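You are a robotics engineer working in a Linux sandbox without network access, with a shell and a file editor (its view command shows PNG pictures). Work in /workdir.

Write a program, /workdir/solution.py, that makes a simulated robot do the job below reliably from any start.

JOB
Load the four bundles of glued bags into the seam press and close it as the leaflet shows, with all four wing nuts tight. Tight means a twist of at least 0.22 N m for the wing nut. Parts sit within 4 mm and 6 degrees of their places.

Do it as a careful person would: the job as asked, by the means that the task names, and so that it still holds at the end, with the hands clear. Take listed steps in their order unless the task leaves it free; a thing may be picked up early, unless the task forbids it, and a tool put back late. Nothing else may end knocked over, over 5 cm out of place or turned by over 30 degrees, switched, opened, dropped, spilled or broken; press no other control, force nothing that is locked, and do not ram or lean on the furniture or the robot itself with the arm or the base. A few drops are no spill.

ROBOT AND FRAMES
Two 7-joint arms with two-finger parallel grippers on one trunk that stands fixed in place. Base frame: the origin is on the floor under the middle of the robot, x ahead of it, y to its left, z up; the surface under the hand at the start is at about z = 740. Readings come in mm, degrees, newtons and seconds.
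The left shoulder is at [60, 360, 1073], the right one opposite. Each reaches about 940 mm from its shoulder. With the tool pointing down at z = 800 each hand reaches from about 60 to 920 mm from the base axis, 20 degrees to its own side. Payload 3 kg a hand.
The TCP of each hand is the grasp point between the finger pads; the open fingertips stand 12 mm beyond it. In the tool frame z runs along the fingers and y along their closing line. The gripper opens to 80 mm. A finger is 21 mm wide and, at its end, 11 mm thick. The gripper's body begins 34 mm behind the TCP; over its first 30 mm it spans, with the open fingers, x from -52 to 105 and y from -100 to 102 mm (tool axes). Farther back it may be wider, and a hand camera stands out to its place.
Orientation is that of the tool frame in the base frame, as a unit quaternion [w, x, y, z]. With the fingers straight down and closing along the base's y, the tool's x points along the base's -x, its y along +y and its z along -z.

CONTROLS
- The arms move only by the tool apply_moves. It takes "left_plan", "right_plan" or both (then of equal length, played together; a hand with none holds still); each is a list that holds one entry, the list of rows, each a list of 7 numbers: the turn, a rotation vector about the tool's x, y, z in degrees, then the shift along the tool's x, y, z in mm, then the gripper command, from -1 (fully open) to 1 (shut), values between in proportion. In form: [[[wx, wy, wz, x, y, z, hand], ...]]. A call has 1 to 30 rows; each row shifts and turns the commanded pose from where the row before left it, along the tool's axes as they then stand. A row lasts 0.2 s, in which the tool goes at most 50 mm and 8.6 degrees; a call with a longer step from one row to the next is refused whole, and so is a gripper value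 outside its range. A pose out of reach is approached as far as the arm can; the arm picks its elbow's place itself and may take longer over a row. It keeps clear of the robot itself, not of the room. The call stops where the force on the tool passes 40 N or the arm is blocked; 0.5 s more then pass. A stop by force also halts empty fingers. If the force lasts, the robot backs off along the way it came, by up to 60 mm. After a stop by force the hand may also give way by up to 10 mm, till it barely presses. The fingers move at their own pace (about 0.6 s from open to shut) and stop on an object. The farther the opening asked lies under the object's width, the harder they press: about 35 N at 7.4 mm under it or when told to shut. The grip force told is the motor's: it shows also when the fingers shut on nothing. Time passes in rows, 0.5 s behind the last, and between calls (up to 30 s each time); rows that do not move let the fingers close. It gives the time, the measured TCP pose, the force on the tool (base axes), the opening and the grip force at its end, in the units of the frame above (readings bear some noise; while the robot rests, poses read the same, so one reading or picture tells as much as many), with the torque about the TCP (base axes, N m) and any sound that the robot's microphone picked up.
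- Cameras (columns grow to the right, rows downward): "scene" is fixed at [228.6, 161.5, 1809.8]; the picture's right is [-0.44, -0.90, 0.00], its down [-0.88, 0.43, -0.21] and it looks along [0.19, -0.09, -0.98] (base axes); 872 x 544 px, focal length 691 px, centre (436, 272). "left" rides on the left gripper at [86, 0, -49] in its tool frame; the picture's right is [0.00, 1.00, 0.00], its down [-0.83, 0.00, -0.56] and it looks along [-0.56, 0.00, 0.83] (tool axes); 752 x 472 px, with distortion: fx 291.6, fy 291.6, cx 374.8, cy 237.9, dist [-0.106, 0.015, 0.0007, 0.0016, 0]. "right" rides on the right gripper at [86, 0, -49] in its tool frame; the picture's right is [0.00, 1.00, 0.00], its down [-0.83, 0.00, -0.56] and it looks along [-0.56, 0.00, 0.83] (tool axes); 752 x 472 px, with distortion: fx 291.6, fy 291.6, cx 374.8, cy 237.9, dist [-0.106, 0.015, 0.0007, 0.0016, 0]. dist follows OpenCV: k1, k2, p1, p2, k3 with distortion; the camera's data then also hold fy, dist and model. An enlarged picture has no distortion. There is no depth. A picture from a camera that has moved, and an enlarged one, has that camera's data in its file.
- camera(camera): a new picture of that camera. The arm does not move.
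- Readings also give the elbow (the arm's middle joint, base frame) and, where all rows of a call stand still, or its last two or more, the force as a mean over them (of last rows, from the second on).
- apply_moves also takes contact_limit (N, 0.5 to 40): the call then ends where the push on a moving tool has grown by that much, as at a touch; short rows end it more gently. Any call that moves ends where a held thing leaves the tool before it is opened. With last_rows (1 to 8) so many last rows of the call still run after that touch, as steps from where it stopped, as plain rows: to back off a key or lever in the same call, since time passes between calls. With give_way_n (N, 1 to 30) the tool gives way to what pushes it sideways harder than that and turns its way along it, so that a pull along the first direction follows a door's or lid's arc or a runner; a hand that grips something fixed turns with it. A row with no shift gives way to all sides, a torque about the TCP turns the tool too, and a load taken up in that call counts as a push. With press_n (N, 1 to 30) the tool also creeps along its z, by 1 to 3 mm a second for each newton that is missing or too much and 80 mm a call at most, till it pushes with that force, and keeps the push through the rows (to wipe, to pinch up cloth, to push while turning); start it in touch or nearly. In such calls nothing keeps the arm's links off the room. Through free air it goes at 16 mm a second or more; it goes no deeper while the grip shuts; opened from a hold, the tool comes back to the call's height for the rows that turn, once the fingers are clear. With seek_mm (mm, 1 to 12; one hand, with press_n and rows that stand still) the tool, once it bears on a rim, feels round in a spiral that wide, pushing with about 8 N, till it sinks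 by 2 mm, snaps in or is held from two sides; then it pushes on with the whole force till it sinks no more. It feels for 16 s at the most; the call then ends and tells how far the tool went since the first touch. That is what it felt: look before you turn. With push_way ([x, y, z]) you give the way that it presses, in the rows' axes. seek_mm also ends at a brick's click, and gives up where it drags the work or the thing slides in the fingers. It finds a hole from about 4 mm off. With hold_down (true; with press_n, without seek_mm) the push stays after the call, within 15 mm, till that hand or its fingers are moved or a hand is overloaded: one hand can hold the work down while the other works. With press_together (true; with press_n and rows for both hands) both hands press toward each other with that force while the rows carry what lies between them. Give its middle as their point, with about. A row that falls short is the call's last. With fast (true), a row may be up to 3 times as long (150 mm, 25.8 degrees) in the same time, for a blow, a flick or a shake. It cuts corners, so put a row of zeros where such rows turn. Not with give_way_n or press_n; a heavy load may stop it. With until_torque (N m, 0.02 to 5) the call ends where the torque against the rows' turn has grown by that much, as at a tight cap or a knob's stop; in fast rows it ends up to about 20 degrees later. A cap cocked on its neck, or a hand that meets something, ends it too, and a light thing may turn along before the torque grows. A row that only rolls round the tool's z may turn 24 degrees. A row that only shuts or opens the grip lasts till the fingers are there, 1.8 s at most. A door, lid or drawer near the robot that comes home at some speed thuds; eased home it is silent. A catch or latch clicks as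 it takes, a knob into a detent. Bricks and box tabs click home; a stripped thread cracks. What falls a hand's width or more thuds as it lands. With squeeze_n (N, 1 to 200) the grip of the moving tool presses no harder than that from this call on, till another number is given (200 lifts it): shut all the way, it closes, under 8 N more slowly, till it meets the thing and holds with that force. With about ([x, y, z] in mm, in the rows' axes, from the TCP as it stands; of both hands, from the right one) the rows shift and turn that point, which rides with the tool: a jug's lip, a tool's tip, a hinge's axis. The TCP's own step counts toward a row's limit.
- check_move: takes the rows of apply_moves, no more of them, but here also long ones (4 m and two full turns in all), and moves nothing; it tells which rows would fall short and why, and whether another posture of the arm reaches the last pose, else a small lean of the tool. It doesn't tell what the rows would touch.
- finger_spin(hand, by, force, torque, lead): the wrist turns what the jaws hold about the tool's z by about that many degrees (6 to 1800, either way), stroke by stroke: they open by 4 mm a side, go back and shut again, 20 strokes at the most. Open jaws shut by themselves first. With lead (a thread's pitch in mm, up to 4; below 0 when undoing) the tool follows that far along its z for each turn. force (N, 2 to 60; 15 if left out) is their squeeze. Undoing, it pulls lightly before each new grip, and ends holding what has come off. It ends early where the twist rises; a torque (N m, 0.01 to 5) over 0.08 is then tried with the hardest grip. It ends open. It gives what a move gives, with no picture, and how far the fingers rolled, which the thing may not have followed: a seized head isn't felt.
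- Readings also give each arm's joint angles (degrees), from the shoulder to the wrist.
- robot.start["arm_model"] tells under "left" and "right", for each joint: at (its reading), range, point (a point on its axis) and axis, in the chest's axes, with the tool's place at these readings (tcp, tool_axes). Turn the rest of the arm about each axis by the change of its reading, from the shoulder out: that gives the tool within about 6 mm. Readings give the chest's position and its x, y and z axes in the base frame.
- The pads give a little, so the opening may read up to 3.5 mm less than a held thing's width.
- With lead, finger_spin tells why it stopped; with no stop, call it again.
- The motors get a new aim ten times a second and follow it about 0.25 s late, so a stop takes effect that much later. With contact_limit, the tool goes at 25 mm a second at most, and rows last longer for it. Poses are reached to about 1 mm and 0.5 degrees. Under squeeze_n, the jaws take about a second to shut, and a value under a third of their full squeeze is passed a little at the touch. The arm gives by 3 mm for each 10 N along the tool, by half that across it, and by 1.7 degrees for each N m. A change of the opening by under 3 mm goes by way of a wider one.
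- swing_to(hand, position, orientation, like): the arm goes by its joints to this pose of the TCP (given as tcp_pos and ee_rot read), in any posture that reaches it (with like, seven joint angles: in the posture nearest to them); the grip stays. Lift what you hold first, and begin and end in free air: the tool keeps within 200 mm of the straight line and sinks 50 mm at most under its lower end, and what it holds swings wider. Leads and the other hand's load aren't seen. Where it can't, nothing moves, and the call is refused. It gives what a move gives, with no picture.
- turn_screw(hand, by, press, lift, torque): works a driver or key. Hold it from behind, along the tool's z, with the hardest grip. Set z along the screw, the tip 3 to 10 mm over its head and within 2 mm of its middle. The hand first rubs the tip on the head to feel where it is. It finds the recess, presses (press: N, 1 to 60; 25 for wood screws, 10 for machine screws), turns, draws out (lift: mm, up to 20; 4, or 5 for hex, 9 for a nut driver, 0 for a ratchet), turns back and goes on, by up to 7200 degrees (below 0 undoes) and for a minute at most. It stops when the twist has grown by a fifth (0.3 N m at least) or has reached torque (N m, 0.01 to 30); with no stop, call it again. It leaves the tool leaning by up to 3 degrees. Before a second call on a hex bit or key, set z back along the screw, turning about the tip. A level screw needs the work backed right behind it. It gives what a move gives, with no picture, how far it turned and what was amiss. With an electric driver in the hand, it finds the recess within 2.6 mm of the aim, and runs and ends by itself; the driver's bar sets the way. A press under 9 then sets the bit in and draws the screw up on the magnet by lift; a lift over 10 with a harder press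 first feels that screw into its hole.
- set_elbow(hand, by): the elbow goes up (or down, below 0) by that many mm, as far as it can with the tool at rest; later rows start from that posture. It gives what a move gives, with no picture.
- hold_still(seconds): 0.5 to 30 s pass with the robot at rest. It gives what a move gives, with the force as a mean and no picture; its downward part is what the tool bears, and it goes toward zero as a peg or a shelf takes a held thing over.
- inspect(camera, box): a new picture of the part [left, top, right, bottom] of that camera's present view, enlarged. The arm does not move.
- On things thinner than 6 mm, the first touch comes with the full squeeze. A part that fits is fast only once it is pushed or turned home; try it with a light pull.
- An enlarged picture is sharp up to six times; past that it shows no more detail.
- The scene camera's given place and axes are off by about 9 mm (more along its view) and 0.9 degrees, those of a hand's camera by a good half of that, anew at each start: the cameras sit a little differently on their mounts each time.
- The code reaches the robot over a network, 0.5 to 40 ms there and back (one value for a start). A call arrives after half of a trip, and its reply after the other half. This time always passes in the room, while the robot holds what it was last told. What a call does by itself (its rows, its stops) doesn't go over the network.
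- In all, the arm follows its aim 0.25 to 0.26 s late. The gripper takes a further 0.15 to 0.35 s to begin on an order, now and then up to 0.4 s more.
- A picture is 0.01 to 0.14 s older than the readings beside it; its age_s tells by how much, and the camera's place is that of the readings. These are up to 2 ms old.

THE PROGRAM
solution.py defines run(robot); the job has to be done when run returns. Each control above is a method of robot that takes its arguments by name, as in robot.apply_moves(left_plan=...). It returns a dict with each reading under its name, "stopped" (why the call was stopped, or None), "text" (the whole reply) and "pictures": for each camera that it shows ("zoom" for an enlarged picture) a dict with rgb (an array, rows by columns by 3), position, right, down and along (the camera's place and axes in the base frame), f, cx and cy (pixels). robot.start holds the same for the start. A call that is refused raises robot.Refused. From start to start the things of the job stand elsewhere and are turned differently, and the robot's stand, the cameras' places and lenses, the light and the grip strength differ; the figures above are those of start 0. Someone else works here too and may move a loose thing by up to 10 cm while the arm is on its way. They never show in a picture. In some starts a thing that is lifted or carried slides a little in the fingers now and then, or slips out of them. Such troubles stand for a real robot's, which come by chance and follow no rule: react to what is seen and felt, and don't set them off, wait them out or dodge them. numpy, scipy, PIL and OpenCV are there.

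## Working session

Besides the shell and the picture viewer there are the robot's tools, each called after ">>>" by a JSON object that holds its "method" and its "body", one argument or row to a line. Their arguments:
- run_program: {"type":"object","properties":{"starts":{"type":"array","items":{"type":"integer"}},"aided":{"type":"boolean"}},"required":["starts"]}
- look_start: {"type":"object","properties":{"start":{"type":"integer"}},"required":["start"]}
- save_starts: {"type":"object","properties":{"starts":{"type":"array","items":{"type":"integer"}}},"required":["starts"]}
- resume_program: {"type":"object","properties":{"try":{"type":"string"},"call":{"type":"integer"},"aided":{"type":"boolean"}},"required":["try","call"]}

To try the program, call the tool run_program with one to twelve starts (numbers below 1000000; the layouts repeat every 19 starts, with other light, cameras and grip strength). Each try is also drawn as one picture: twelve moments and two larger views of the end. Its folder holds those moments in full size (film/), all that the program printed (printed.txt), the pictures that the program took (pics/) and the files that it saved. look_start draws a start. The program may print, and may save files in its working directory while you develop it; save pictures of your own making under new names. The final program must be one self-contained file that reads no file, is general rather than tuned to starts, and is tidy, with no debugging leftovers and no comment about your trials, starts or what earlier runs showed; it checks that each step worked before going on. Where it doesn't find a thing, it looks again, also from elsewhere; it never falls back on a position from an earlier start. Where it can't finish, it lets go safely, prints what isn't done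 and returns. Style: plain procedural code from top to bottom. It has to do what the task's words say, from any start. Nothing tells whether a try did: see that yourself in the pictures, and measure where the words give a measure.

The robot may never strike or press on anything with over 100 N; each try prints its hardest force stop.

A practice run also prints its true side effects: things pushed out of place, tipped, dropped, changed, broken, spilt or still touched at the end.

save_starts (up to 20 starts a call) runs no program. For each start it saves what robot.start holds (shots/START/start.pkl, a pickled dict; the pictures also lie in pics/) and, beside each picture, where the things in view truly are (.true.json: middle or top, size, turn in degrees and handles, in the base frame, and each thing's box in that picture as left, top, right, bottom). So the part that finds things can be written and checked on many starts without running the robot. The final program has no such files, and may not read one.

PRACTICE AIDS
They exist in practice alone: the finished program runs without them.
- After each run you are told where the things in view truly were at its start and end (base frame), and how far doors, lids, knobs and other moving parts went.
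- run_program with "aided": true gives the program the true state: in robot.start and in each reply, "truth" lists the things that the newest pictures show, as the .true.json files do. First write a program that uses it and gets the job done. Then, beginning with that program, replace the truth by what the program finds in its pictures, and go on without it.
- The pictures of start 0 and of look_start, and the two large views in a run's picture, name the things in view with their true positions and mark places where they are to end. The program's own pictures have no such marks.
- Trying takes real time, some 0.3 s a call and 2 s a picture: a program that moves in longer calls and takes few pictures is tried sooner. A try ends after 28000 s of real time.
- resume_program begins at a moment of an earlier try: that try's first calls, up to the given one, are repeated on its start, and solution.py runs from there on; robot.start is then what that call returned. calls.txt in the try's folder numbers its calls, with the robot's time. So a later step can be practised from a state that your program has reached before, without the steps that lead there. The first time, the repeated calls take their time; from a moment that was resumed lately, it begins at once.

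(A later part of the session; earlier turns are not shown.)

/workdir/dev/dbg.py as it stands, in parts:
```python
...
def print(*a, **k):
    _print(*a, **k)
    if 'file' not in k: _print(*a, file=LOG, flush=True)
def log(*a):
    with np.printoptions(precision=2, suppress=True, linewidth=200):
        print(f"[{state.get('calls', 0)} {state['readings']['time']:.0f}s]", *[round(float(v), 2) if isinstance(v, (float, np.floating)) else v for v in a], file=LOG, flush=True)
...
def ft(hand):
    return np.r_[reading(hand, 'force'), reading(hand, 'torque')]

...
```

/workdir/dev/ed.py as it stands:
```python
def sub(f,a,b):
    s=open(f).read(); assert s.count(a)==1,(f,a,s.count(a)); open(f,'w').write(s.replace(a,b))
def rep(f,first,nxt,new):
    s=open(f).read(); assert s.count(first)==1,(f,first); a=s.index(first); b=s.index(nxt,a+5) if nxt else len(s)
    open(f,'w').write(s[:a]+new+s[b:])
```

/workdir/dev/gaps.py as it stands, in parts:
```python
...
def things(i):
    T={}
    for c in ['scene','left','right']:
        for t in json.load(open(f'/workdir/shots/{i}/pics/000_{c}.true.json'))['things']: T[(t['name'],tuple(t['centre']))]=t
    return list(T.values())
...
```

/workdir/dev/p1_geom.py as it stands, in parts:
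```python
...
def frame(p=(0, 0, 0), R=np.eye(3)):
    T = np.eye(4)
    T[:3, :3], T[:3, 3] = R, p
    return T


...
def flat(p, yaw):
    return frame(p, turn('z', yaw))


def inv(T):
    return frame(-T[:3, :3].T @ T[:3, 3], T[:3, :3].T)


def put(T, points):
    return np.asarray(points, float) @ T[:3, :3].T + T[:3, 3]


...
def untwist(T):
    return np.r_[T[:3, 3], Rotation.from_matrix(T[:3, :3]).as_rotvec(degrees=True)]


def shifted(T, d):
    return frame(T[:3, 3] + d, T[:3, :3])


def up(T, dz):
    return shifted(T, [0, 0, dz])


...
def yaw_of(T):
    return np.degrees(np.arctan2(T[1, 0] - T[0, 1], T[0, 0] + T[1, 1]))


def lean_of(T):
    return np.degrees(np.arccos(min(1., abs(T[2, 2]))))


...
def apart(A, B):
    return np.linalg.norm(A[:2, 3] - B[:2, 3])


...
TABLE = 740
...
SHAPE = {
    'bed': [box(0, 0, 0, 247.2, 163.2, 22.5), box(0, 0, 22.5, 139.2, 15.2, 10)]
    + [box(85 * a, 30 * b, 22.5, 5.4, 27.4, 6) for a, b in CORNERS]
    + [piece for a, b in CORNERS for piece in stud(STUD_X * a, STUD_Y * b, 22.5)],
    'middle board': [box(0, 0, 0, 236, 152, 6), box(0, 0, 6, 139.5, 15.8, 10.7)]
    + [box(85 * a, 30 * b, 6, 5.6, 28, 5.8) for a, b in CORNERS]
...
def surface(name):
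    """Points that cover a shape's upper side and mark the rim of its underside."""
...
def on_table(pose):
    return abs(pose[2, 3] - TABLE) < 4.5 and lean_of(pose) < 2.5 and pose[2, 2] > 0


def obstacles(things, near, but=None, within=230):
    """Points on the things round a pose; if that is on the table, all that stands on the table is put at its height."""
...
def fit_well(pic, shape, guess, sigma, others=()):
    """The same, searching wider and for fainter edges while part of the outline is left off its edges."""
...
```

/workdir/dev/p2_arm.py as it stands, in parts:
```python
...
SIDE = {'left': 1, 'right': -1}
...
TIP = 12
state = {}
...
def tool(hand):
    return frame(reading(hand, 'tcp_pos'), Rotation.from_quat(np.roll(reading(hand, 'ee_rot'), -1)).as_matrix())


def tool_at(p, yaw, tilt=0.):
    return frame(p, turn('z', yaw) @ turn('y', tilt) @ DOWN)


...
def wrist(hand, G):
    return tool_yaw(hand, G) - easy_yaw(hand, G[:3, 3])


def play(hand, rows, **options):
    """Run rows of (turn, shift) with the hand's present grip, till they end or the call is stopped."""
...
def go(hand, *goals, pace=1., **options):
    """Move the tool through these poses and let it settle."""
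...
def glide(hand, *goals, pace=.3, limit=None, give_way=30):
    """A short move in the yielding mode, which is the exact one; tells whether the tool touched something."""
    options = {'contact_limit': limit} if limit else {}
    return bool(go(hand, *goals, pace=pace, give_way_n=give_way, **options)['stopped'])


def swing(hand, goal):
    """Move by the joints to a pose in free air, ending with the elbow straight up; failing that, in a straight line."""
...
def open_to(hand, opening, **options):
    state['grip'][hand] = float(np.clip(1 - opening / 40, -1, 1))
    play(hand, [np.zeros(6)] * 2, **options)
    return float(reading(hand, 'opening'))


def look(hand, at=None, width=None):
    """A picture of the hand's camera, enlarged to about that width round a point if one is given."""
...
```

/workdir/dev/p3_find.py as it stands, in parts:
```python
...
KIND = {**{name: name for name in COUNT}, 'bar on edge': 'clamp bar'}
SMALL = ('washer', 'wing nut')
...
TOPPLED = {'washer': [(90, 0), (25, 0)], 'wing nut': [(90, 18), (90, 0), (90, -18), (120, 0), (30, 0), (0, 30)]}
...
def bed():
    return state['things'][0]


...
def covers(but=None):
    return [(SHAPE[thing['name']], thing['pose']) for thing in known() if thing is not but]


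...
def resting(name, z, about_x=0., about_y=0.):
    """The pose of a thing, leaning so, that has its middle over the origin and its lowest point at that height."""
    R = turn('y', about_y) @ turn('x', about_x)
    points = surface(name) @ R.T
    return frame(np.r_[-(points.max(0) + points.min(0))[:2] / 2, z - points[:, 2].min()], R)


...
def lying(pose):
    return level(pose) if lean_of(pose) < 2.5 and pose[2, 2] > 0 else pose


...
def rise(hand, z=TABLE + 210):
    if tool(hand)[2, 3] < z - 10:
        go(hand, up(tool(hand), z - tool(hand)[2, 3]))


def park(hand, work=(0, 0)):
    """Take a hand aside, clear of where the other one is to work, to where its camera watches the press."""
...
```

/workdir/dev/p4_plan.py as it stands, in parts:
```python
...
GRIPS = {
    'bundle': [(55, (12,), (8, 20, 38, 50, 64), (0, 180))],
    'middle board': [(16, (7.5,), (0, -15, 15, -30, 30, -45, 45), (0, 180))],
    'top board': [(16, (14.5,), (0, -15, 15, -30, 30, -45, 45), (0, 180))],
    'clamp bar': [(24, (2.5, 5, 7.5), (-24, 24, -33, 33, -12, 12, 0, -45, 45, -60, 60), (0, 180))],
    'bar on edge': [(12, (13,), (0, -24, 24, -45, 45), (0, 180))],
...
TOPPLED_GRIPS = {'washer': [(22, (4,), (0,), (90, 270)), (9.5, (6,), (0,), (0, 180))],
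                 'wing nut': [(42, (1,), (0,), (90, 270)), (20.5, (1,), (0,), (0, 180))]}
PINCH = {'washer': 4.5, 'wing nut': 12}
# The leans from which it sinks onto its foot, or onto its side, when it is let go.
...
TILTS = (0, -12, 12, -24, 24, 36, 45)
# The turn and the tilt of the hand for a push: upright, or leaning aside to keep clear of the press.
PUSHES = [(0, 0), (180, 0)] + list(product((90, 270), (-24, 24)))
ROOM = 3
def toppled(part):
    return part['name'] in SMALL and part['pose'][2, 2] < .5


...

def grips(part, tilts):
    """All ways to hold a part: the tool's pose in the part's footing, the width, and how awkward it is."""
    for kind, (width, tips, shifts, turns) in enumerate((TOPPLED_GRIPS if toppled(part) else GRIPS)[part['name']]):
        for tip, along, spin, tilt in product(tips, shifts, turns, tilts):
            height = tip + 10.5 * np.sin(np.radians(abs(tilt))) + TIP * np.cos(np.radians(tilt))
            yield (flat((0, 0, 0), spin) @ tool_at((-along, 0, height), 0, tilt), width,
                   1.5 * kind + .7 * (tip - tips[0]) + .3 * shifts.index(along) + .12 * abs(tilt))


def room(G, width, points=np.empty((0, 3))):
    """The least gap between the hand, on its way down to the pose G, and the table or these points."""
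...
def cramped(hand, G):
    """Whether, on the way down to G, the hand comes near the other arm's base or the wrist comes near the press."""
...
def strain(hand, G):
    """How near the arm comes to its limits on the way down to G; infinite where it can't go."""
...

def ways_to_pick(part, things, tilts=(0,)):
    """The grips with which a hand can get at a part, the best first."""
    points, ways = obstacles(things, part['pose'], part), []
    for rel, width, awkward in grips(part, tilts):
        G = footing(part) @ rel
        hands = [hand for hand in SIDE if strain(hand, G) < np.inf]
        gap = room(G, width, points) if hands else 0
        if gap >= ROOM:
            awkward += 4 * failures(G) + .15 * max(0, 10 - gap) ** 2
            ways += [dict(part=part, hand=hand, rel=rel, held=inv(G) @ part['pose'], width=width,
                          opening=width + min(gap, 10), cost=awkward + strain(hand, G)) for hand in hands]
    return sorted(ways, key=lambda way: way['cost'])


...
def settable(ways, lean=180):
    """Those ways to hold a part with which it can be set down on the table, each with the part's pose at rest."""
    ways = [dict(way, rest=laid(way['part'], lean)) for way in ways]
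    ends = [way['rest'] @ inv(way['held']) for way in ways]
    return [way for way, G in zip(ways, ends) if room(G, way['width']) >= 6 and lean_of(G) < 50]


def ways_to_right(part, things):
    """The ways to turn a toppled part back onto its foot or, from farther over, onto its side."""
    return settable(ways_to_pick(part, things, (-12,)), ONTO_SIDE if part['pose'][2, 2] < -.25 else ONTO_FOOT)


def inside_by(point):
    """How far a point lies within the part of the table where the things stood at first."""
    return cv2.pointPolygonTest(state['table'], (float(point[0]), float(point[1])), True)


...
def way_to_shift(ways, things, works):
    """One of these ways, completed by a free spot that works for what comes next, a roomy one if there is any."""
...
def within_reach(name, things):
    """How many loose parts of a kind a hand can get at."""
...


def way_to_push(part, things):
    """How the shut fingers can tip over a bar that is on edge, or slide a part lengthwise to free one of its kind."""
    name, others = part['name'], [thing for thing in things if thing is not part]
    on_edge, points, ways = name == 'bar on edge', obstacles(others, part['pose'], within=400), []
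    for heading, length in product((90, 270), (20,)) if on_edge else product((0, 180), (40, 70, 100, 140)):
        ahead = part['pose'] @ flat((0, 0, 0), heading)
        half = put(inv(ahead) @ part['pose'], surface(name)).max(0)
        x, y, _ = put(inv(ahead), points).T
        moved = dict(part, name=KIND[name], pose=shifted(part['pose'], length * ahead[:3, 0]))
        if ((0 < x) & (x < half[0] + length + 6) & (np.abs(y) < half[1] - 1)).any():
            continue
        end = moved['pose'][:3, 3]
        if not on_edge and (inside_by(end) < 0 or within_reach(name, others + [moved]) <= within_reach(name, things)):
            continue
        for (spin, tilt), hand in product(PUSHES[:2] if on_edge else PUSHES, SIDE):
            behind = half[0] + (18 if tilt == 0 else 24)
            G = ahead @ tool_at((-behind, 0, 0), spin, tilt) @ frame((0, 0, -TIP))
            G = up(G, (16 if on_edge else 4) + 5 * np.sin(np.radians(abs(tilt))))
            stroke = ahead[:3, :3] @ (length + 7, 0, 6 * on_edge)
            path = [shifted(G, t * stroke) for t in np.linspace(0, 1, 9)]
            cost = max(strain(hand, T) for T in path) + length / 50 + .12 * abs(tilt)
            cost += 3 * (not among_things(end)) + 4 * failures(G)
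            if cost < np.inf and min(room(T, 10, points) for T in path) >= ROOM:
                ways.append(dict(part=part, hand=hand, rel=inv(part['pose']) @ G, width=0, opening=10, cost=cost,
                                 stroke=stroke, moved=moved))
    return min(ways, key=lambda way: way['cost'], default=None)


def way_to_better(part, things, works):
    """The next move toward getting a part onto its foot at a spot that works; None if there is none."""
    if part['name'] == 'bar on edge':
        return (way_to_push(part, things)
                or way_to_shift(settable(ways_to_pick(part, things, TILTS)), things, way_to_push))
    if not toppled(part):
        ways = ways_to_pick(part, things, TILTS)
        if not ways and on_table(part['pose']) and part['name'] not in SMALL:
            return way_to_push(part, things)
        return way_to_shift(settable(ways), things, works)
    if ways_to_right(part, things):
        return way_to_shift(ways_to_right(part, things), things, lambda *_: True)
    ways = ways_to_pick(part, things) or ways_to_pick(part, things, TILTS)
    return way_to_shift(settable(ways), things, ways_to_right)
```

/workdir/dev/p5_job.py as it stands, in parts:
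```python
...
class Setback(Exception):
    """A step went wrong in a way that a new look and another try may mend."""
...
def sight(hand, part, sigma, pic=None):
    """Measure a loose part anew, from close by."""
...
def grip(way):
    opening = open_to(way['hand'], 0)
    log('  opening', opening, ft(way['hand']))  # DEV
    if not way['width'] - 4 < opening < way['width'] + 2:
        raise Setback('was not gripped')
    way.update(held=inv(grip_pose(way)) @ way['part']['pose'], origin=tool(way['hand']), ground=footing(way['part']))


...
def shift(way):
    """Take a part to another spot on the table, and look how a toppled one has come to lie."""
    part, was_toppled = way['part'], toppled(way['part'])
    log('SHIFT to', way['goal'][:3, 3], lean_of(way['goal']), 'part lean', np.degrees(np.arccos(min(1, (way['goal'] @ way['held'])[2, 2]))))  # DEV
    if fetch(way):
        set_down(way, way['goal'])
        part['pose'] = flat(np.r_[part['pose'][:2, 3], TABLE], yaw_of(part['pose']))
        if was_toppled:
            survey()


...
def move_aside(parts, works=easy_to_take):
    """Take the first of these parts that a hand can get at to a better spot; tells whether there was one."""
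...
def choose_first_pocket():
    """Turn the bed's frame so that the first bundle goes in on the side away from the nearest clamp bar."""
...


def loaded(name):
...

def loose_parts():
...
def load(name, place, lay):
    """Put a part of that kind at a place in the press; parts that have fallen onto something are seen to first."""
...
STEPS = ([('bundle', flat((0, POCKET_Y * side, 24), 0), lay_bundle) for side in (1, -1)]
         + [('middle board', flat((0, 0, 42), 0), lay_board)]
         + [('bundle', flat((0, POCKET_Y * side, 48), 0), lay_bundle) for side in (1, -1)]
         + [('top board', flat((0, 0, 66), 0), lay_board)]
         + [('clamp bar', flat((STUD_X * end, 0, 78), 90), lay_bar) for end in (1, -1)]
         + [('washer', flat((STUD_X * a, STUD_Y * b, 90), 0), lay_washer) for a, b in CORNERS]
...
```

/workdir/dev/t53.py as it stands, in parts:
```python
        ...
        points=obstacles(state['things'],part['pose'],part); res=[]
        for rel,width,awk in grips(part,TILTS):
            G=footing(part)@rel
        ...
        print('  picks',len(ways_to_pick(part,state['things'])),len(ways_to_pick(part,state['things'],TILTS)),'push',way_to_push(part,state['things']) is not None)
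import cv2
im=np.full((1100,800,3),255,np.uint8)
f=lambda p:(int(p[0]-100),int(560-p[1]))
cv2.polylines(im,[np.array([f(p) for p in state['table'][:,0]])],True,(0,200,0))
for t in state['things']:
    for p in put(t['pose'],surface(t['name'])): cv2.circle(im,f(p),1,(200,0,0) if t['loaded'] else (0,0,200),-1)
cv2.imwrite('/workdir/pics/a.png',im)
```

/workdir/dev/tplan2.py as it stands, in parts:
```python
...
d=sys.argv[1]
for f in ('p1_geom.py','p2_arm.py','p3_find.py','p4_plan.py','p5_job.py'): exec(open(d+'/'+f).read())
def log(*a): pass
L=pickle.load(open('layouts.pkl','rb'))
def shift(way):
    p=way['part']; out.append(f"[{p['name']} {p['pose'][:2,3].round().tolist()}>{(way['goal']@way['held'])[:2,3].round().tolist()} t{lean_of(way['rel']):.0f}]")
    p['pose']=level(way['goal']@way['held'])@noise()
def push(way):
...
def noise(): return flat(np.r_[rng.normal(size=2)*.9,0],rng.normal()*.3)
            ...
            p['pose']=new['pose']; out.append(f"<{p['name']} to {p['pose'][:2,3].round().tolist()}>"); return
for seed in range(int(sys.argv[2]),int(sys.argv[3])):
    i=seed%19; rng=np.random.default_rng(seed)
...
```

View /workdir/runs/051_start95/film.png

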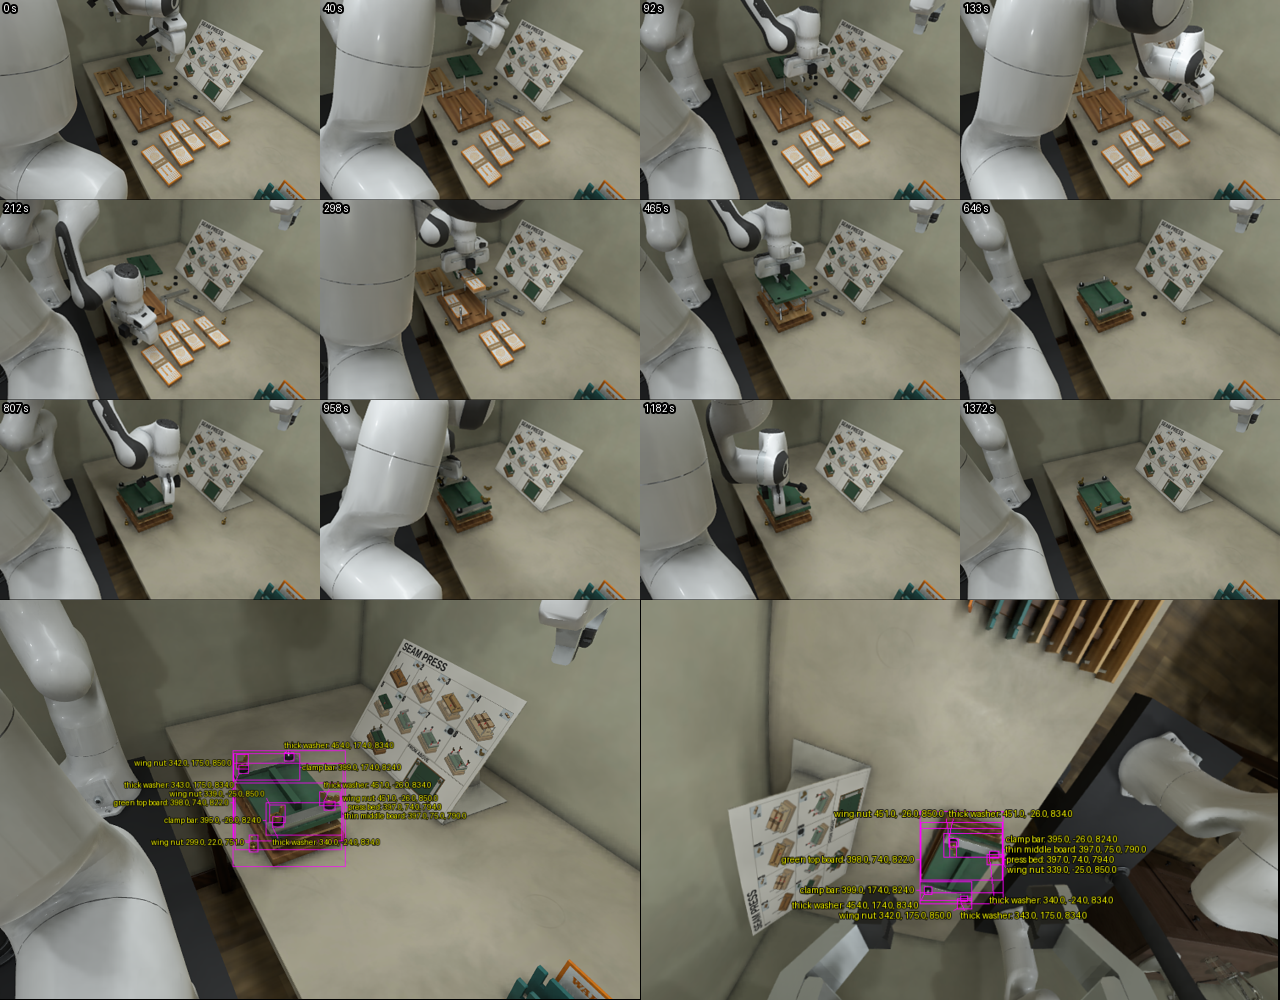

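```bash
cd /workdir/dev; export OMP_NUM_THREADS=1; python - <<'E'
from ed import *
sub('p4_plan.py',"""PINCH = {""","""# A small part in a tight corner is gripped roughly: off its middle, at any turn, however it then sits in the fingers.
ROUGH_GRIPS = {name: [(GRIPS[name][0][0], (2,), (0, -4, -8, -12), range(0, 360, 5))] for name in SMALL}
PINCH = {""")
sub('p4_plan.py',"""def grips(part, tilts):""","""def grips(part, tilts, rough):""")
sub('p4_plan.py',"""    for kind, (width, tips, shifts, turns) in enumerate((TOPPLED_GRIPS if toppled(part) else GRIPS)[part['name']]):
""","""    kinds = ROUGH_GRIPS if rough else TOPPLED_GRIPS if toppled(part) else GRIPS
    for kind, (width, tips, shifts, turns) in enumerate(kinds[part['name']]):
""")
sub('p4_plan.py',"""def ways_to_pick(part, things, tilts=(0,)):""","""def ways_to_pick(part, things, tilts=(0,), rough=False):""")
sub('p4_plan.py',"""in grips(part, tilts):""","""in grips(part, tilts, rough):""")
sub('p4_plan.py',"""held=inv(G) @ part['pose'], width=width,
""","""held=inv(G) @ part['pose'], width=width, rough=rough,
""")
s=open('p4_plan.py').read()
i=s.index("    if part['name'] == 'bar on edge':\n        return (way_to_push")
s=s[:i]+"""    ways = ways_to_pick(part, things, TILTS)
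    if part['name'] == 'bar on edge':
        return way_to_push(part, things) or way_to_shift(settable(ways), things, way_to_push)
    if not ways and part['name'] in SMALL:
        ways = ways_to_pick(part, things, TILTS, rough=True)
    elif not ways and on_table(part['pose']):
        return way_to_push(part, things)
    if not toppled(part):
        return way_to_shift(settable(ways), things, works)
    if ways_to_right(part, things):
        return way_to_shift(ways_to_right(part, things), things, lambda *_: True)
    return way_to_shift(settable(ways_to_pick(part, things) or ways), things, ways_to_right)
"""
open('p4_plan.py','w').write(s)
sub('p5_job.py',"""    if not way['width'] - 4 < opening < way['width'] + 2:
        raise Setback('was not gripped')
    way.update(held""","""    if way['rough']:
        way['width'] = max(opening, 8)
    if not way['width'] - 4 < opening < way['width'] + 2:
        raise Setback('was not gripped')
    way.update(held""")
sub('p5_job.py',"""    \"\"\"Take a part to another spot on the table, and look how a toppled one has come to lie.\"\"\"
    part, was_toppled = way['part'], toppled(way['part'])""","""    \"\"\"Take a part to another spot on the table, and look how it has come to lie where that is unsure.\"\"\"
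    part, unsure = way['part'], toppled(way['part']) or way['rough']""")
sub('p5_job.py',"""        if was_toppled:""","""        if unsure:""")
E
sed -i 's/grips(part,TILTS)/grips(part,TILTS,False)/' t53.py
cat dbg.py stop.py; python tplan2.py . 89 90 | cut -c1-400
```

```text
import pickle, time
PICS = []
T_START = time.time()
LOG = open('log.txt', 'w')
_print = print
def print(*a, **k):
    _print(*a, **k)
    if 'file' not in k: _print(*a, file=LOG, flush=True)
def log(*a):
    with np.printoptions(precision=2, suppress=True, linewidth=200):
        print(f"[{state.get('calls', 0)} {state['readings']['time']:.0f}s]", *[round(float(v), 2) if isinstance(v, (float, np.floating)) else v for v in a], file=LOG, flush=True)
def extra(reply):
    return [l for l in reply['text'].split('\n') if not l.startswith(('time', 'left_', 'right_', 'chest')) and 'joints allow' not in l]
def note_call(control, reply):
    e = [l.replace("; the commanded pose now lies on the row's line, as far along as the tool got", '').replace('the force on the tool changed by as much as was asked', 'touch') for l in extra(reply) if not l.startswith(('stops so far', 'hardest press', 'taken')) and 'times; it has' not in l]
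    if e: log('    *', control, e)
    if 'left_elbow' in reply:
        y = reply['left_elbow'][1]
        if y > max(410, state.get('elbow_y', 0)) + 3:
            state['elbow_y'] = y; log('    ! left elbow', reading('left', 'elbow'), reading('left', 'joint angles'))
def keep(pic):
    pic['call'] = state['calls']
    pic['marks'] = []
    q = {k: v for k, v in pic.items() if k not in ('soft', 'rgb', 'maps')}
    q['png'] = cv2.imencode('.jpg', pic['rgb'], [cv2.IMWRITE_JPEG_QUALITY, 97, cv2.IMWRITE_JPEG_SAMPLING_FACTOR, cv2.IMWRITE_JPEG_SAMPLING_FACTOR_444])[1]
    PICS.append(q)
def dump():
    import resource
    pickle.dump(PICS, open('pics.pkl', 'wb'))
    pickle.dump({k: v for k, v in state.items() if k not in ('robot', 'readings')}, open('state.pkl', 'wb'))
    print('real', round(time.time() - T_START), 'MB', resource.getrusage(0).ru_maxrss // 1000, 'cpu', round(time.process_time()))
def truth(name):
    return [flat([*t['centre'][:2], t['foot_top_z'][0]], t['yaw']) for t in state['robot'].start['truth'] if name in t['name']]
def ft(hand):
    return np.r_[reading(hand, 'force'), reading(hand, 'torque')]

POINTS = {}
SAVED = None
def checkpoint(k):
    state['step'] = k
    POINTS[k] = pickle.dumps({n: ({h: {a: (b[:, :, :0] if a == 'rgb' else b) for a, b in l.items()} for h, l in v.items()} if n == 'lens' else v) for n, v in state.items() if n not in ('robot', 'readings')})
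    pickle.dump(POINTS, open('points.pkl', 'wb'))
    log('STEP', k)
def restore():
    if SAVED:
        import base64, zlib
        state.update(pickle.loads(zlib.decompress(base64.b64decode(SAVED))))
        order('hold_still', seconds=.5)

NAMES={'press bed':'bed','glued sleeve bundle':'bundle','thin middle board':'middle board','green top board':'top board','clamp bar':'clamp bar','thick washer':'washer','wing nut':'wing nut'}
MAX_SETBACKS = 14

_checkpoint = checkpoint
def checkpoint(k):
    first = state.setdefault('first step', k)
    _checkpoint(k)
    if k >= first + 2: raise KeyboardInterrupt
89 13 ok 17 [clamp bar [479, 14]>[620, -60] t24] [washer [325, 127]>[320, 140] t0] b b m b b t c c <wing nut to [471, -118]> w w w w w w [wing nut [471, -118]>[520, -120] t24] w6
```

```bash
cd /workdir/dev; export OMP_NUM_THREADS=1; python - <<'E'
s=open('tplan2.py').read()
head=s[:s.index('for seed in range')]
head=head.replace("t{lean_of(way['rel']):.0f}]\")\n    p['pose']=level","t{lean_of(way['rel']):.0f}{' R' if way['rough'] else ''}]\")\n    p['pose']=level")
body='''
def scene(seed,mode):
    global rng,out
    i=seed%19; rng=np.random.default_rng(seed); things=[]; out=[]
    for n,T in L[i]:
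        if not any(t['name']==n and apart(t['pose'],T)<5 for t in things): things.append(dict(name=n,pose=up(T@noise(),rng.normal()*.5),loaded=n=='bed',lost=False))
    things.sort(key=lambda t:t['name']!='bed')
    state.update(things=things,failed=[],table=cv2.convexHull(obstacles(things,np.eye(4),None,np.inf)[:,:2].astype(np.float32)))
    choose_first_pocket()
    k=int(rng.choice({'small':[11,15],'bar':[7],'big':[1,2,4,5]}[mode]))
    for name,place,lay in STEPS[:k]:
        c=[p for p in loose_parts() if p['name']==name]
        if c: c[rng.integers(len(c))].update(pose=bed()['pose']@place,loaded=True)
    name=STEPS[k][0]
    c=[p for p in loose_parts() if p['name']==name]
    if not c:
        c=[loaded(name)[-1]]; c[0].update(loaded=False)
    p=c[0]
    for q in c[1:]: state['things']=[t for t in state['things'] if t is not q] if mode!='big' else state['things']
    press=cKDTree(put(bed()['pose'],surface('bed'))[:,:2]); rest=cKDTree(obstacles(state['things'],np.eye(4),p,np.inf)[:,:2])
    for _ in range(5000):
        T=flat((*(bed()['pose'][:2,3]+rng.uniform(-300,300,2)),TABLE),rng.uniform(0,360))
        if name in SMALL and rng.random()<.3: T=T@resting(name,0,*TOPPLED[name][0])
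        pts=put(T,surface(name))[:,:2]
        g=press.query(pts)[0].min()
        if 3.6<g<25 and rest.query(pts)[0].min()>3.6 and pts[:,0].min()>205 and min(inside_by(q) for q in pts[::7])>-40: break
    else: return None
    p['pose']=T; out.append(f"<{name} to {T[:2,3].round().tolist()} gap {g:.0f} {'top' if toppled(p) else ''}>")
    return k
_shift=shift
def shift(way):
    p=way['part']; T=way['goal']@way['held']; was=toppled(p); lean=np.degrees(np.arccos(T[2,2]))
    _shift(way)
    if was: p['pose']=T if lean>40 else flat((*T[:2,3],TABLE),yaw_of(T))
for seed in range(int(sys.argv[2]),int(sys.argv[3])):
    t0=time.time(); k=scene(seed,sys.argv[4]); ok='ok'
    if k is None: continue
    name,place,lay=STEPS[k]
    try:
        if not load(name,place,lay): ok='FAIL'
    except KeyError: out.append('NONE '+name); ok='FAIL'
    print(seed,ok,round(time.time()-t0),' '.join(out).replace('.0','')[:300],flush=True)
'''
open('tplan3.py','w').write(head+body)
E
(python tplan3.py . 0 60 small > s0.txt 2>&1 &); timeout 280 python tplan3.py . 0 60 bar > s1.txt 2>&1; sleep 5; cut -c1-170 s0.txt | head -70; grep -c ok s1.txt; grep -c FAIL s1.txt
```

```text
/workdir/dev/tplan3.py:58: RuntimeWarning: invalid value encountered in arccos
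  p=way['part']; T=way['goal']@way['held']; was=toppled(p); lean=np.degrees(np.arccos(T[2,2]))
0 ok 1 <wing nut to [273, 126] gap 24 > [wing nut [273, 126]>[360, 280] t24] w8
1 ok 6 <wing nut to [283, 181] gap 9 > [wing nut [283, 181]>[400, -160] t36] w
2 ok 2 <wing nut to [438, 98] gap 12 top> [wing nut [438, 98]>[490, 106] t45] [wing nut [490, 106]>[472, 93] t12] [wing nut [472, 93]>[480, 100] t24] w
3 ok 9 <washer to [479, 72] gap 13 > [washer [479, 72]>[520, 20] t36 R] w
4 ok 2 <wing nut to [456, -178] gap 23 top> [wing nut [456, -178]>[480, -272] t24] [wing nut [480, -272]>[487, -300] t12] w
5 ok 11 <washer to [385, 147] gap 7 > [washer [385, 147]>[420, 180] t36 R] w5
6 ok 2 <washer to [258, 110] gap 21 top> [washer [258, 110]>[399, 236] t24] [washer [399, 236]>[410, 246] t12] w
7 ok 1 <wing nut to [485, -143] gap 5 > [wing nut [485, -143]>[540, -140] t45] w
8 ok 3 <washer to [503, 127] gap 19 > [washer [503, 127]>[520, 140] t24] [washer [519, 140]>[520, 140] t12] w7
9 ok 2 <washer to [253, -95] gap 22 > [washer [253, -95]>[320, -160] t36] w
10 ok 3 <washer to [497, 107] gap 8 > [washer [497, 107]>[500, 180] t45] w
11 ok 12 <wing nut to [308, 288] gap 21 top> [wing nut [308, 288]>[377, 392] t45 R] [wing nut [377, 392]>[572, 113] t12] [wing nut [572, 113]>[580, 120] t24] w
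12 ok 2 <wing nut to [570, -75] gap 14 top> [wing nut [570, -75]>[631, -144] t24] [wing nut [631, -144]>[645, -152] t12] w
13 ok 7 <wing nut to [373, -196] gap 4 > [wing nut [373, -196]>[400, -240] t45 R] w
14 ok 1 <washer to [286, -78] gap 12 top> [washer [286, -78]>[339, -136] t45] [washer [339, -136]>[349, -167] t12] w
15 ok 1 <washer to [470, 194] gap 16 top> [washer [470, 194]>[496, 200] t45] [washer [496, 200]>[508, 209] t12] w
16 ok 10 <wing nut to [267, 40] gap 13 > [wing nut [267, 40]>[380, 220] t24 R] w
17 ok 1 <wing nut to [415, -84] gap 16 > [wing nut [415, -84]>[460, -80] t45] w
18 ok 2 <washer to [486, -36] gap 16 > [washer [486, -36]>[520, -40] t36] w7
19 ok 1 <wing nut to [470, 224] gap 6 > [wing nut [470, 224]>[480, 260] t45] w
20 ok 1 <wing nut to [324, -20] gap 15 > [wing nut [324, -20]>[320, -60] t45] w
21 ok 1 <wing nut to [433, -92] gap 25 top> [wing nut [433, -92]>[430, -94] t45] [wing nut [430, -94]>[413, -132] t12] w
22 ok 2 <washer to [269, -148] gap 21 > [washer [269, -148]>[400, -260] t24] w
23 ok 1 <wing nut to [275, 126] gap 23 top> [wing nut [275, 126]>[313, 190] t24] [wing nut [313, 190]>[328, 211] t12] w
24 ok 2 <wing nut to [460, 107] gap 22 top> [wing nut [460, 107]>[458, 148] t24] [wing nut [458, 148]>[473, 138] t12] w
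25 ok 10 <wing nut to [356, 164] gap 17 top> [wing nut [356, 164]>[371, 246] t36 R] [wing nut [371, 246]>[394, 192] t12] w
26 ok 2 <washer to [484, 20] gap 17 > [washer [484, 20]>[520, 20] t36] w
49
11
```

```bash
cd /workdir/dev; export OMP_NUM_THREADS=1; grep FAIL s1.txt | cut -c1-200; grep -c PUSH s1.txt; timeout 280 python tplan3.py . 0 80 big > s2.txt 2>&1;  grep -c ok s2.txt; grep FAIL s2.txt | cut -c1-200; echo; grep -c ok s0.txt; grep FAIL s0.txt | cut -c1-200
```

```text
5 FAIL 7 <clamp bar to [345, -140] gap 5 > NONE clamp bar
20 FAIL 5 <clamp bar to [502, 196] gap 6 > NONE clamp bar
25 FAIL 3 <clamp bar to [385, 161] gap 14 > NONE clamp bar
33 FAIL 6 <clamp bar to [502, 3] gap 15 > NONE clamp bar
38 FAIL 5 <clamp bar to [536, 82] gap 17 > NONE clamp bar
40 FAIL 4 <clamp bar to [307, 213] gap 19 > NONE clamp bar
44 FAIL 2 <clamp bar to [276, -18] gap 6 > NONE clamp bar
47 FAIL 5 <clamp bar to [507, 49] gap 12 > NONE clamp bar
53 FAIL 2 <clamp bar to [257, 49] gap 15 > NONE clamp bar
54 FAIL 4 <clamp bar to [353, 180] gap 9 > NONE clamp bar
58 FAIL 1 <clamp bar to [259, 169] gap 12 > NONE clamp bar
4
77

60
```

```bash
cd /workdir/dev; export OMP_NUM_THREADS=1; python - <<'E'
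from ed import *
sub('p4_plan.py',"list(product((90, 270), (-24, 24)))","list(product((90, 270), (-24, 24, 45)))")
sub('p4_plan.py',"G = up(G, (16 if on_edge else 4) + 5 * np.sin(np.radians(abs(tilt))))","G = up(G, 16 if on_edge else max(4, 2 + 10.5 * np.sin(np.radians(abs(tilt)))))")
s=open('tplan3.py').read()
i=s.index("for seed in range(int(sys.argv[2])")
open('t54.py','w').write(s[:i]+'''
import cv2
ims=[]
for seed in map(int,sys.argv[2:]):
    k=scene(seed,'bar'); name,place,lay=STEPS[k]; ok='ok'
    try:
        if not load(name,place,lay): ok='FAIL'
    except KeyError: ok='FAIL'
    print(seed,ok,' '.join(out).replace('.0','')[:300],flush=True)
    if ok=='FAIL':
        im=np.full((1100,700,3),255,np.uint8)
        f=lambda p:(int(p[0]-100),int(560-p[1]))
        cv2.polylines(im,[np.array([f(p) for p in state['table'][:,0]])],True,(0,200,0),2)
        for t in state['things']:
            for p in put(t['pose'],surface(t['name'])): cv2.circle(im,f(p),2,(200,0,0) if t['loaded'] else (0,0,200),-1)
        cv2.putText(im,str(seed),(20,60),0,2,(0,0,0),3)
        ims.append(cv2.resize(im,None,fx=.45,fy=.45,interpolation=cv2.INTER_AREA))
while len(ims)%4: ims.append(ims[0]*0+255)
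cv2.imwrite('/workdir/pics/a.png',np.vstack([np.hstack(ims[i:i+4]) for i in range(0,len(ims),4)]))
''')
E
python t54.py . 5 20 25 33 38 40 44 47 53 54 58
```

```text
5 FAIL <clamp bar to [345, -140] gap 5 >
20 FAIL <clamp bar to [502, 196] gap 6 >
25 FAIL <clamp bar to [385, 161] gap 14 >
33 FAIL <clamp bar to [502, 3] gap 15 >
38 FAIL <clamp bar to [536, 82] gap 17 >
40 FAIL <clamp bar to [307, 213] gap 19 >
44 FAIL <clamp bar to [276, -18] gap 6 >
47 ok <clamp bar to [507, 49] gap 12 > [PUSH clamp bar [507, 49]>[528, 116] t45] c6
53 FAIL <clamp bar to [257, 49] gap 15 >
54 FAIL <clamp bar to [353, 180] gap 9 >
58 FAIL <clamp bar to [259, 169] gap 12 >
```

View /workdir/pics/a.png

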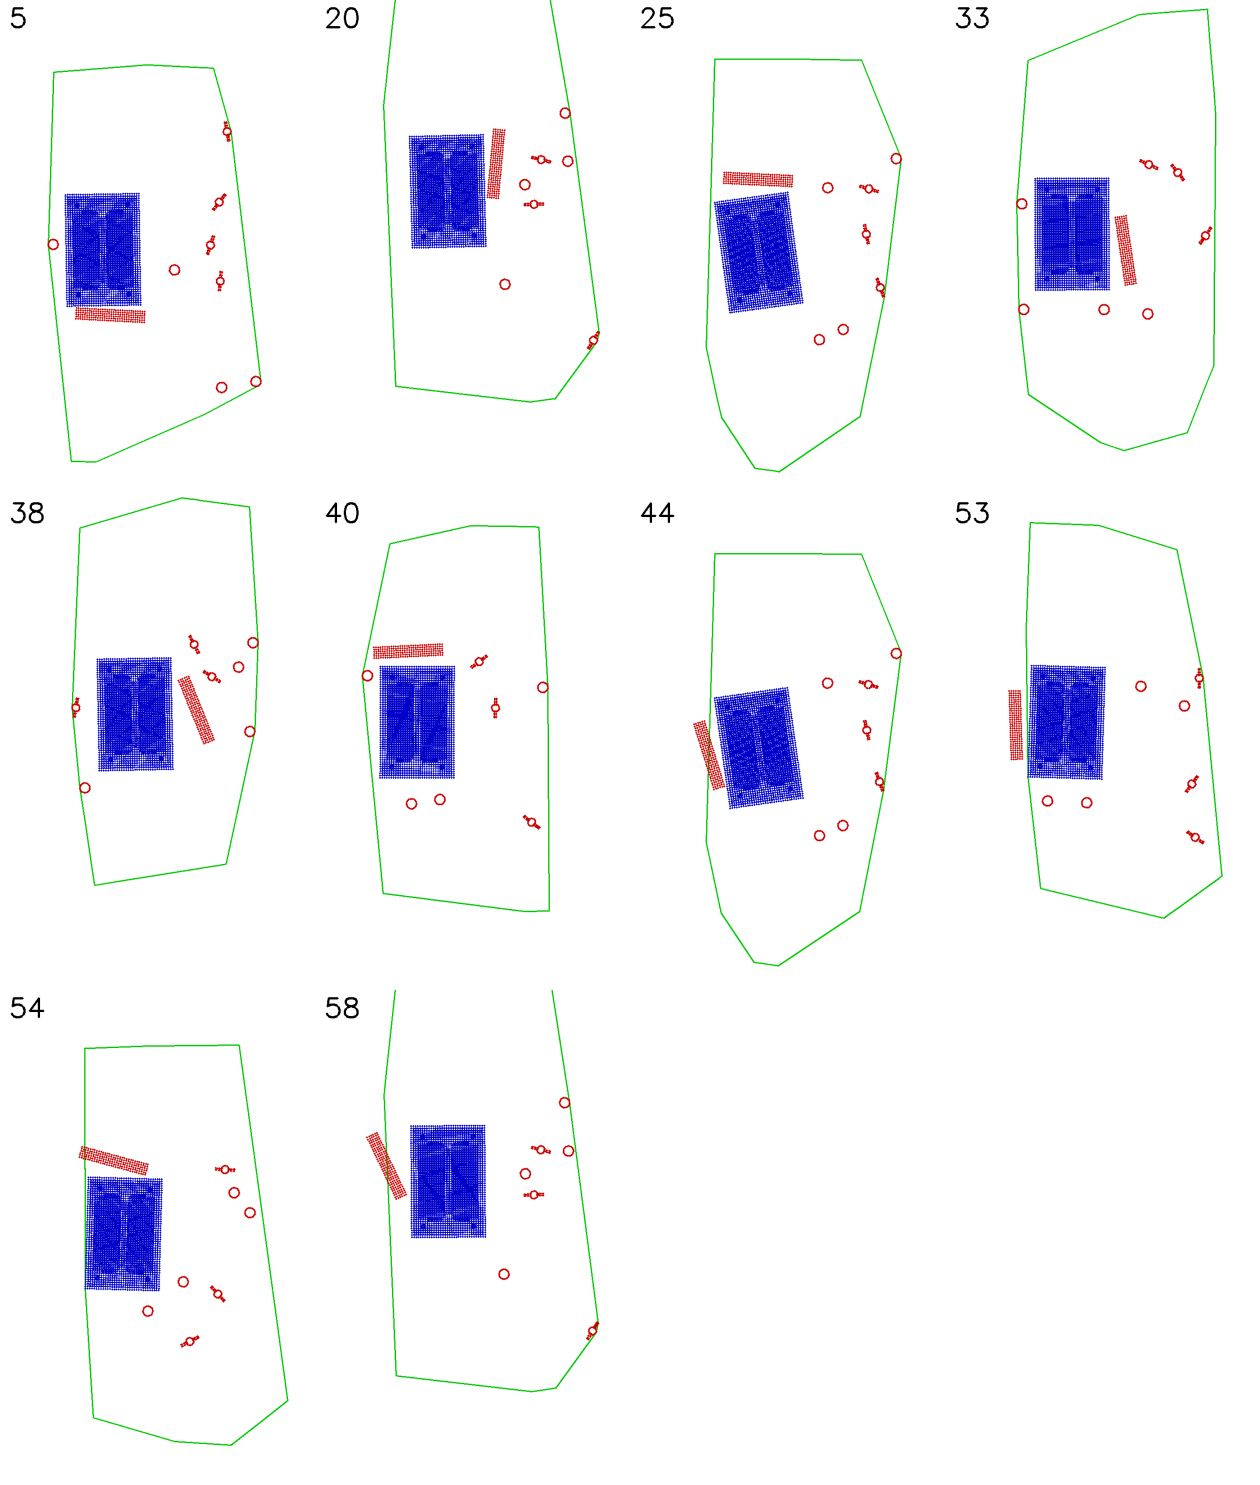

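```bash
cd /workdir/dev; export OMP_NUM_THREADS=1; python - <<'E'
s=open('tplan3.py').read()
i=s.index("for seed in range(int(sys.argv[2])")
open('t55.py','w').write(s[:i]+'''
for seed in map(int,sys.argv[2:]):
    k=scene(seed,'bar'); things=state['things']; part=[p for p in loose_parts() if p['name']=='clamp bar'][0]
    name, others = part['name'], [thing for thing in things if thing is not part]
    points=obstacles(others, part['pose'], within=400)
    print('SEED',seed,'picks',len(ways_to_pick(part,things,TILTS)))
    for heading, length in product((0, 180), (70, 100, 140)):
        ahead = part['pose'] @ flat((0, 0, 0), heading)
        half = put(inv(ahead) @ part['pose'], surface(name)).max(0)
        x, y, _ = put(inv(ahead), points).T
        moved = dict(part, name=KIND[name], pose=shifted(part['pose'], length * ahead[:3, 0]))
        if ((0 < x) & (x < half[0] + length + 6) & (np.abs(y) < half[1] - 1)).any(): continue
        end = moved['pose'][:3, 3]
        res=[]
        for (spin, tilt), hand in product(PUSHES, SIDE):
            behind = half[0] + (18 if tilt == 0 else 24)
            G = ahead @ tool_at((-behind, 0, 0), spin, tilt) @ frame((0, 0, -TIP))
            G = up(G, max(4, 2 + 10.5 * np.sin(np.radians(abs(tilt)))))
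            stroke = ahead[:3, :3] @ (length + 7, 0, 0)
            path = [shifted(G, t * stroke) for t in np.linspace(0, 1, 9)]
            r=min(room(T, 10, points) for T in path)
            if r>0: res.append(f"{spin}/{tilt}{hand[0]} r{r:.0f} s{max(strain(hand, T) for T in path):.0f}{'C' if any(cramped(hand,T) for T in path) else ''} w{SIDE[hand]*wrist(hand,G):.0f}")
        print('  ',heading,length,'in',round(inside_by(end)),'reach',within_reach(name, others + [moved]),len(ways_to_pick(moved,others,TILTS)),'; '.join(res))
''')
E
python t55.py . 5 20 25 33 38 40 54| cut -c1-220
```

```text
SEED 5 picks 0
   0 70 in 51 reach 0 18 90/45l r14 sinf w5; 90/45r r14 sinf w166; 270/-24l r2 sinf w-175; 270/-24r r2 sinf w-13
   0 100 in 22 reach 1 63 90/45l r13 sinf w5; 90/45r r13 sinf w166
   0 140 in -18 reach 1 152 90/45l r11 sinf w5; 90/45r r11 sinf w166
   180 70 in 190 reach 1 133 270/45l r10 sinfC w22; 270/45r r10 sinf w-173
   180 100 in 216 reach 1 250 270/45l r10 sinfC w22; 270/45r r10 sinf w-173
   180 140 in 177 reach 1 414 270/45l r10 sinfC w22; 270/45r r10 sinf w-173
SEED 20 picks 0
   0 70 in 163 reach 1 88 
   0 100 in 156 reach 1 155 
   0 140 in 145 reach 1 270 
SEED 25 picks 0
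   0 70 in 34 reach 0 6 90/-24l r9 s0 w-23; 90/-24r r9 sinf w-171; 270/45l r14 sinf w157; 270/45r r14 sinf w9
   0 100 in 4 reach 1 34 90/-24l r9 sinf w-23; 90/-24r r9 sinf w-171; 270/45l r14 sinf w157; 270/45r r14 sinf w9
   0 140 in -36 reach 1 84 90/-24l r9 sinf w-23; 90/-24r r9 sinf w-171; 270/45l r14 sinf w157; 270/45r r14 sinf w9
SEED 33 picks 0
   0 70 in 209 reach 0 0 90/-24l r7 s0 w-82; 90/-24r r7 s1 w-114; 270/45l r7 sinf w98; 270/45r r7 s0 w66
   0 100 in 213 reach 0 0 90/-24l r7 s0 w-82; 90/-24r r7 s1 w-114; 270/45l r7 sinf w98; 270/45r r7 s0 w66
   0 140 in 218 reach 0 3 90/-24l r2 s0 w-82; 90/-24r r2 s1 w-114; 270/45l r7 sinf w98; 270/45r r7 sinf w66
   180 70 in 187 reach 0 8 
   180 100 in 182 reach 0 19 
   180 140 in 176 reach 1 78 
SEED 38 picks 0
   180 70 in 98 reach 0 28 
   180 100 in 81 reach 1 102 
   180 140 in 59 reach 1 272 
SEED 40 picks 0
   0 70 in 20 reach 0 0 90/-24l r12 sinf w-21; 90/-24r r12 sinf w-168; 270/45l r14 sinf w159; 270/45r r14 sinf w12
   0 100 in -9 reach 1 6 90/-24l r12 sinf w-21; 90/-24r r12 sinf w-168; 270/45l r14 sinf w159; 270/45r r14 sinf w12
   0 140 in -47 reach 0 0 90/-24l r12 sinf w-21; 90/-24r r12 sinfC w-168; 270/45l r14 sinf w159; 270/45r r14 sinf w12
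   180 70 in 156 reach 0 1 90/45l r14 sinf w-178; 90/45r r14 sinfC w28; 270/-24l r12 sinf w3; 270/-24r r12 sinfC w-152
   180 100 in 185 reach 0 1 90/45l r14 sinf w-178; 90/45r r14 sinfC w28; 270/-24l r12 sinf w3; 270/-24r r12 sinfC w-152
   180 140 in 165 reach 1 53 90/45l r14 sinf w-178; 90/45r r14 sinfC w28; 270/-24l r12 sinf w3; 270/-24r r12 sinfC w-152
SEED 54 picks 0
   0 70 in 131 reach 0 0 90/45l r14 sinf w156; 90/45r r14 sinf w41; 270/-24l r8 sinf w-23; 270/-24r r8 sinf w-139
   0 100 in 160 reach 0 21 90/45l r14 sinf w156; 90/45r r14 sinf w41; 270/-24l r2 sinf w-23; 270/-24r r2 sinf w-139
   0 140 in 182 reach 1 92 90/45l r14 sinf w156; 90/45r r14 sinf w41
   180 70 in -4 reach 1 24 270/45l r7 sinf w147; 270/45r r7 sinf w23
   180 100 in -33 reach 1 60 270/45l r7 sinf w147; 270/45r r7 sinf w23
   180 140 in -71 reach 1 86 270/45l r7 sinf w147; 270/45r r7 sinf w23
```

```bash
cd /workdir/dev; export OMP_NUM_THREADS=1; cat build.py; cat > x16.py <<'E'

def do_job():
    nut = min(loose_parts(), key=lambda p: apart(p['pose'], frame((299, 20, 0))))
    log('moved', move_aside([nut]))
    log('nut now', nut['pose'][:3, 3], yaw_of(nut['pose']))
    bar = min(loose_parts(), key=lambda p: apart(p['pose'], frame((586, -10, 0))))
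    hand = 'right'
    for tilt, force, d in ((0, 4, (12, 0, 0)), (-24, 4, (-12, 0, 0)), (45, 4, (12, 0, 0)), (24, 8, (0, -20, 0))):
        p = bar['pose'][:3, 3] + (0, 0, 12 + 10.5 * np.sin(np.radians(abs(tilt))))
        G = tool_at(p, 0, tilt) @ frame((0, 0, -TIP))
        park('left'); rise(hand); swing(hand, up(G, 150))
        open_to(hand, 0)
        go(hand, up(G, 110))
        sight(hand, bar, [4, 4, 1.5, .3, .3, 3])
        before = bar['pose']
        p = bar['pose'][:3, 3] + (0, 0, 12 + 10.5 * np.sin(np.radians(abs(tilt))))
        G = tool_at(p, 0, tilt) @ frame((0, 0, -TIP))
        go(hand, up(G, 15))
        log('touch', glide(hand, up(G, -4), pace=.04, limit=3), (tool(hand) - G)[:3, 3], ft(hand))
        down = (-tool(hand)[2, :3]).tolist()
        play(hand, [np.zeros(6)] * 3, press_n=force, push_way=down)
        log('pressed', (tool(hand) - G)[:3, 3], ft(hand))
        go(hand, shifted(tool(hand), d), pace=.07, press_n=force, push_way=down)
        log('dragged', (tool(hand) - G)[:3, 3], ft(hand))
        go(hand, up(tool(hand), 110), pace=.4)
        pose, q = max((refit(look(hand), dict(bar, pose=shifted(before, k * np.array(d))), [4, 4, 1.5, .3, .3, 5]) for k in (0, 1)), key=lambda f: f[1])
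        bar['pose'] = lying(pose)
        log('RESULT', tilt, d, (pose - before)[:3, 3], yaw_of(pose) - yaw_of(before), q)

def refit(pic, thing, sigma, more=()):
    sigma = np.array(sigma, float)
    if thing['name'] == 'washer':
        sigma[5] = .01
    pose, quality = fit_well(pic, SHAPE[thing['name']], thing['pose'], sigma, [c for c in covers(thing) if apart(c[1], thing['pose']) > 25] + list(more))
    log('    fit', pic['hand'], thing['name'], untwist(inv(thing['pose']) @ pose), quality)  # DEV
    return pose, quality
E
python build.py 51.95:1 x16.py
```

```text
import sys,pickle,base64,zlib,os
from show import folder
# build.py [aid] [RUN:STEP] [extra.py]
a=sys.argv[1:]
parts=['p1_geom.py','dbg.py','p2_arm.py','p3_aid.py' if 'aid' in a else 'p3_find.py','p4_plan.py','p5_job.py']+[x for x in a if x.endswith('.py')]
if 'final' in a: parts.remove('dbg.py')
s=''.join(open(p).read()+('\n\n' if p=='p1_geom.py' else '') for p in parts)
if 'final' in a:
    s=''.join(l for l in s.splitlines(True) if not l.rstrip().endswith('# DEV'))
    import re; s=re.sub(r'\n{4,}','\n\n\n',s)
for x in a:
    if ':' in x:
        run,k=x.split(':')
        b=pickle.load(open(folder(run)+'/points.pkl','rb'))[int(k)]
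        s=s.replace('SAVED = None','SAVED = %r'%base64.b64encode(zlib.compress(b)))
        print('resume',os.path.basename(folder(run)),'call',pickle.loads(b)['calls'])
open('../solution.py','w').write(s)
compile(s,'s','exec')
resume 051_start95 call 179
```

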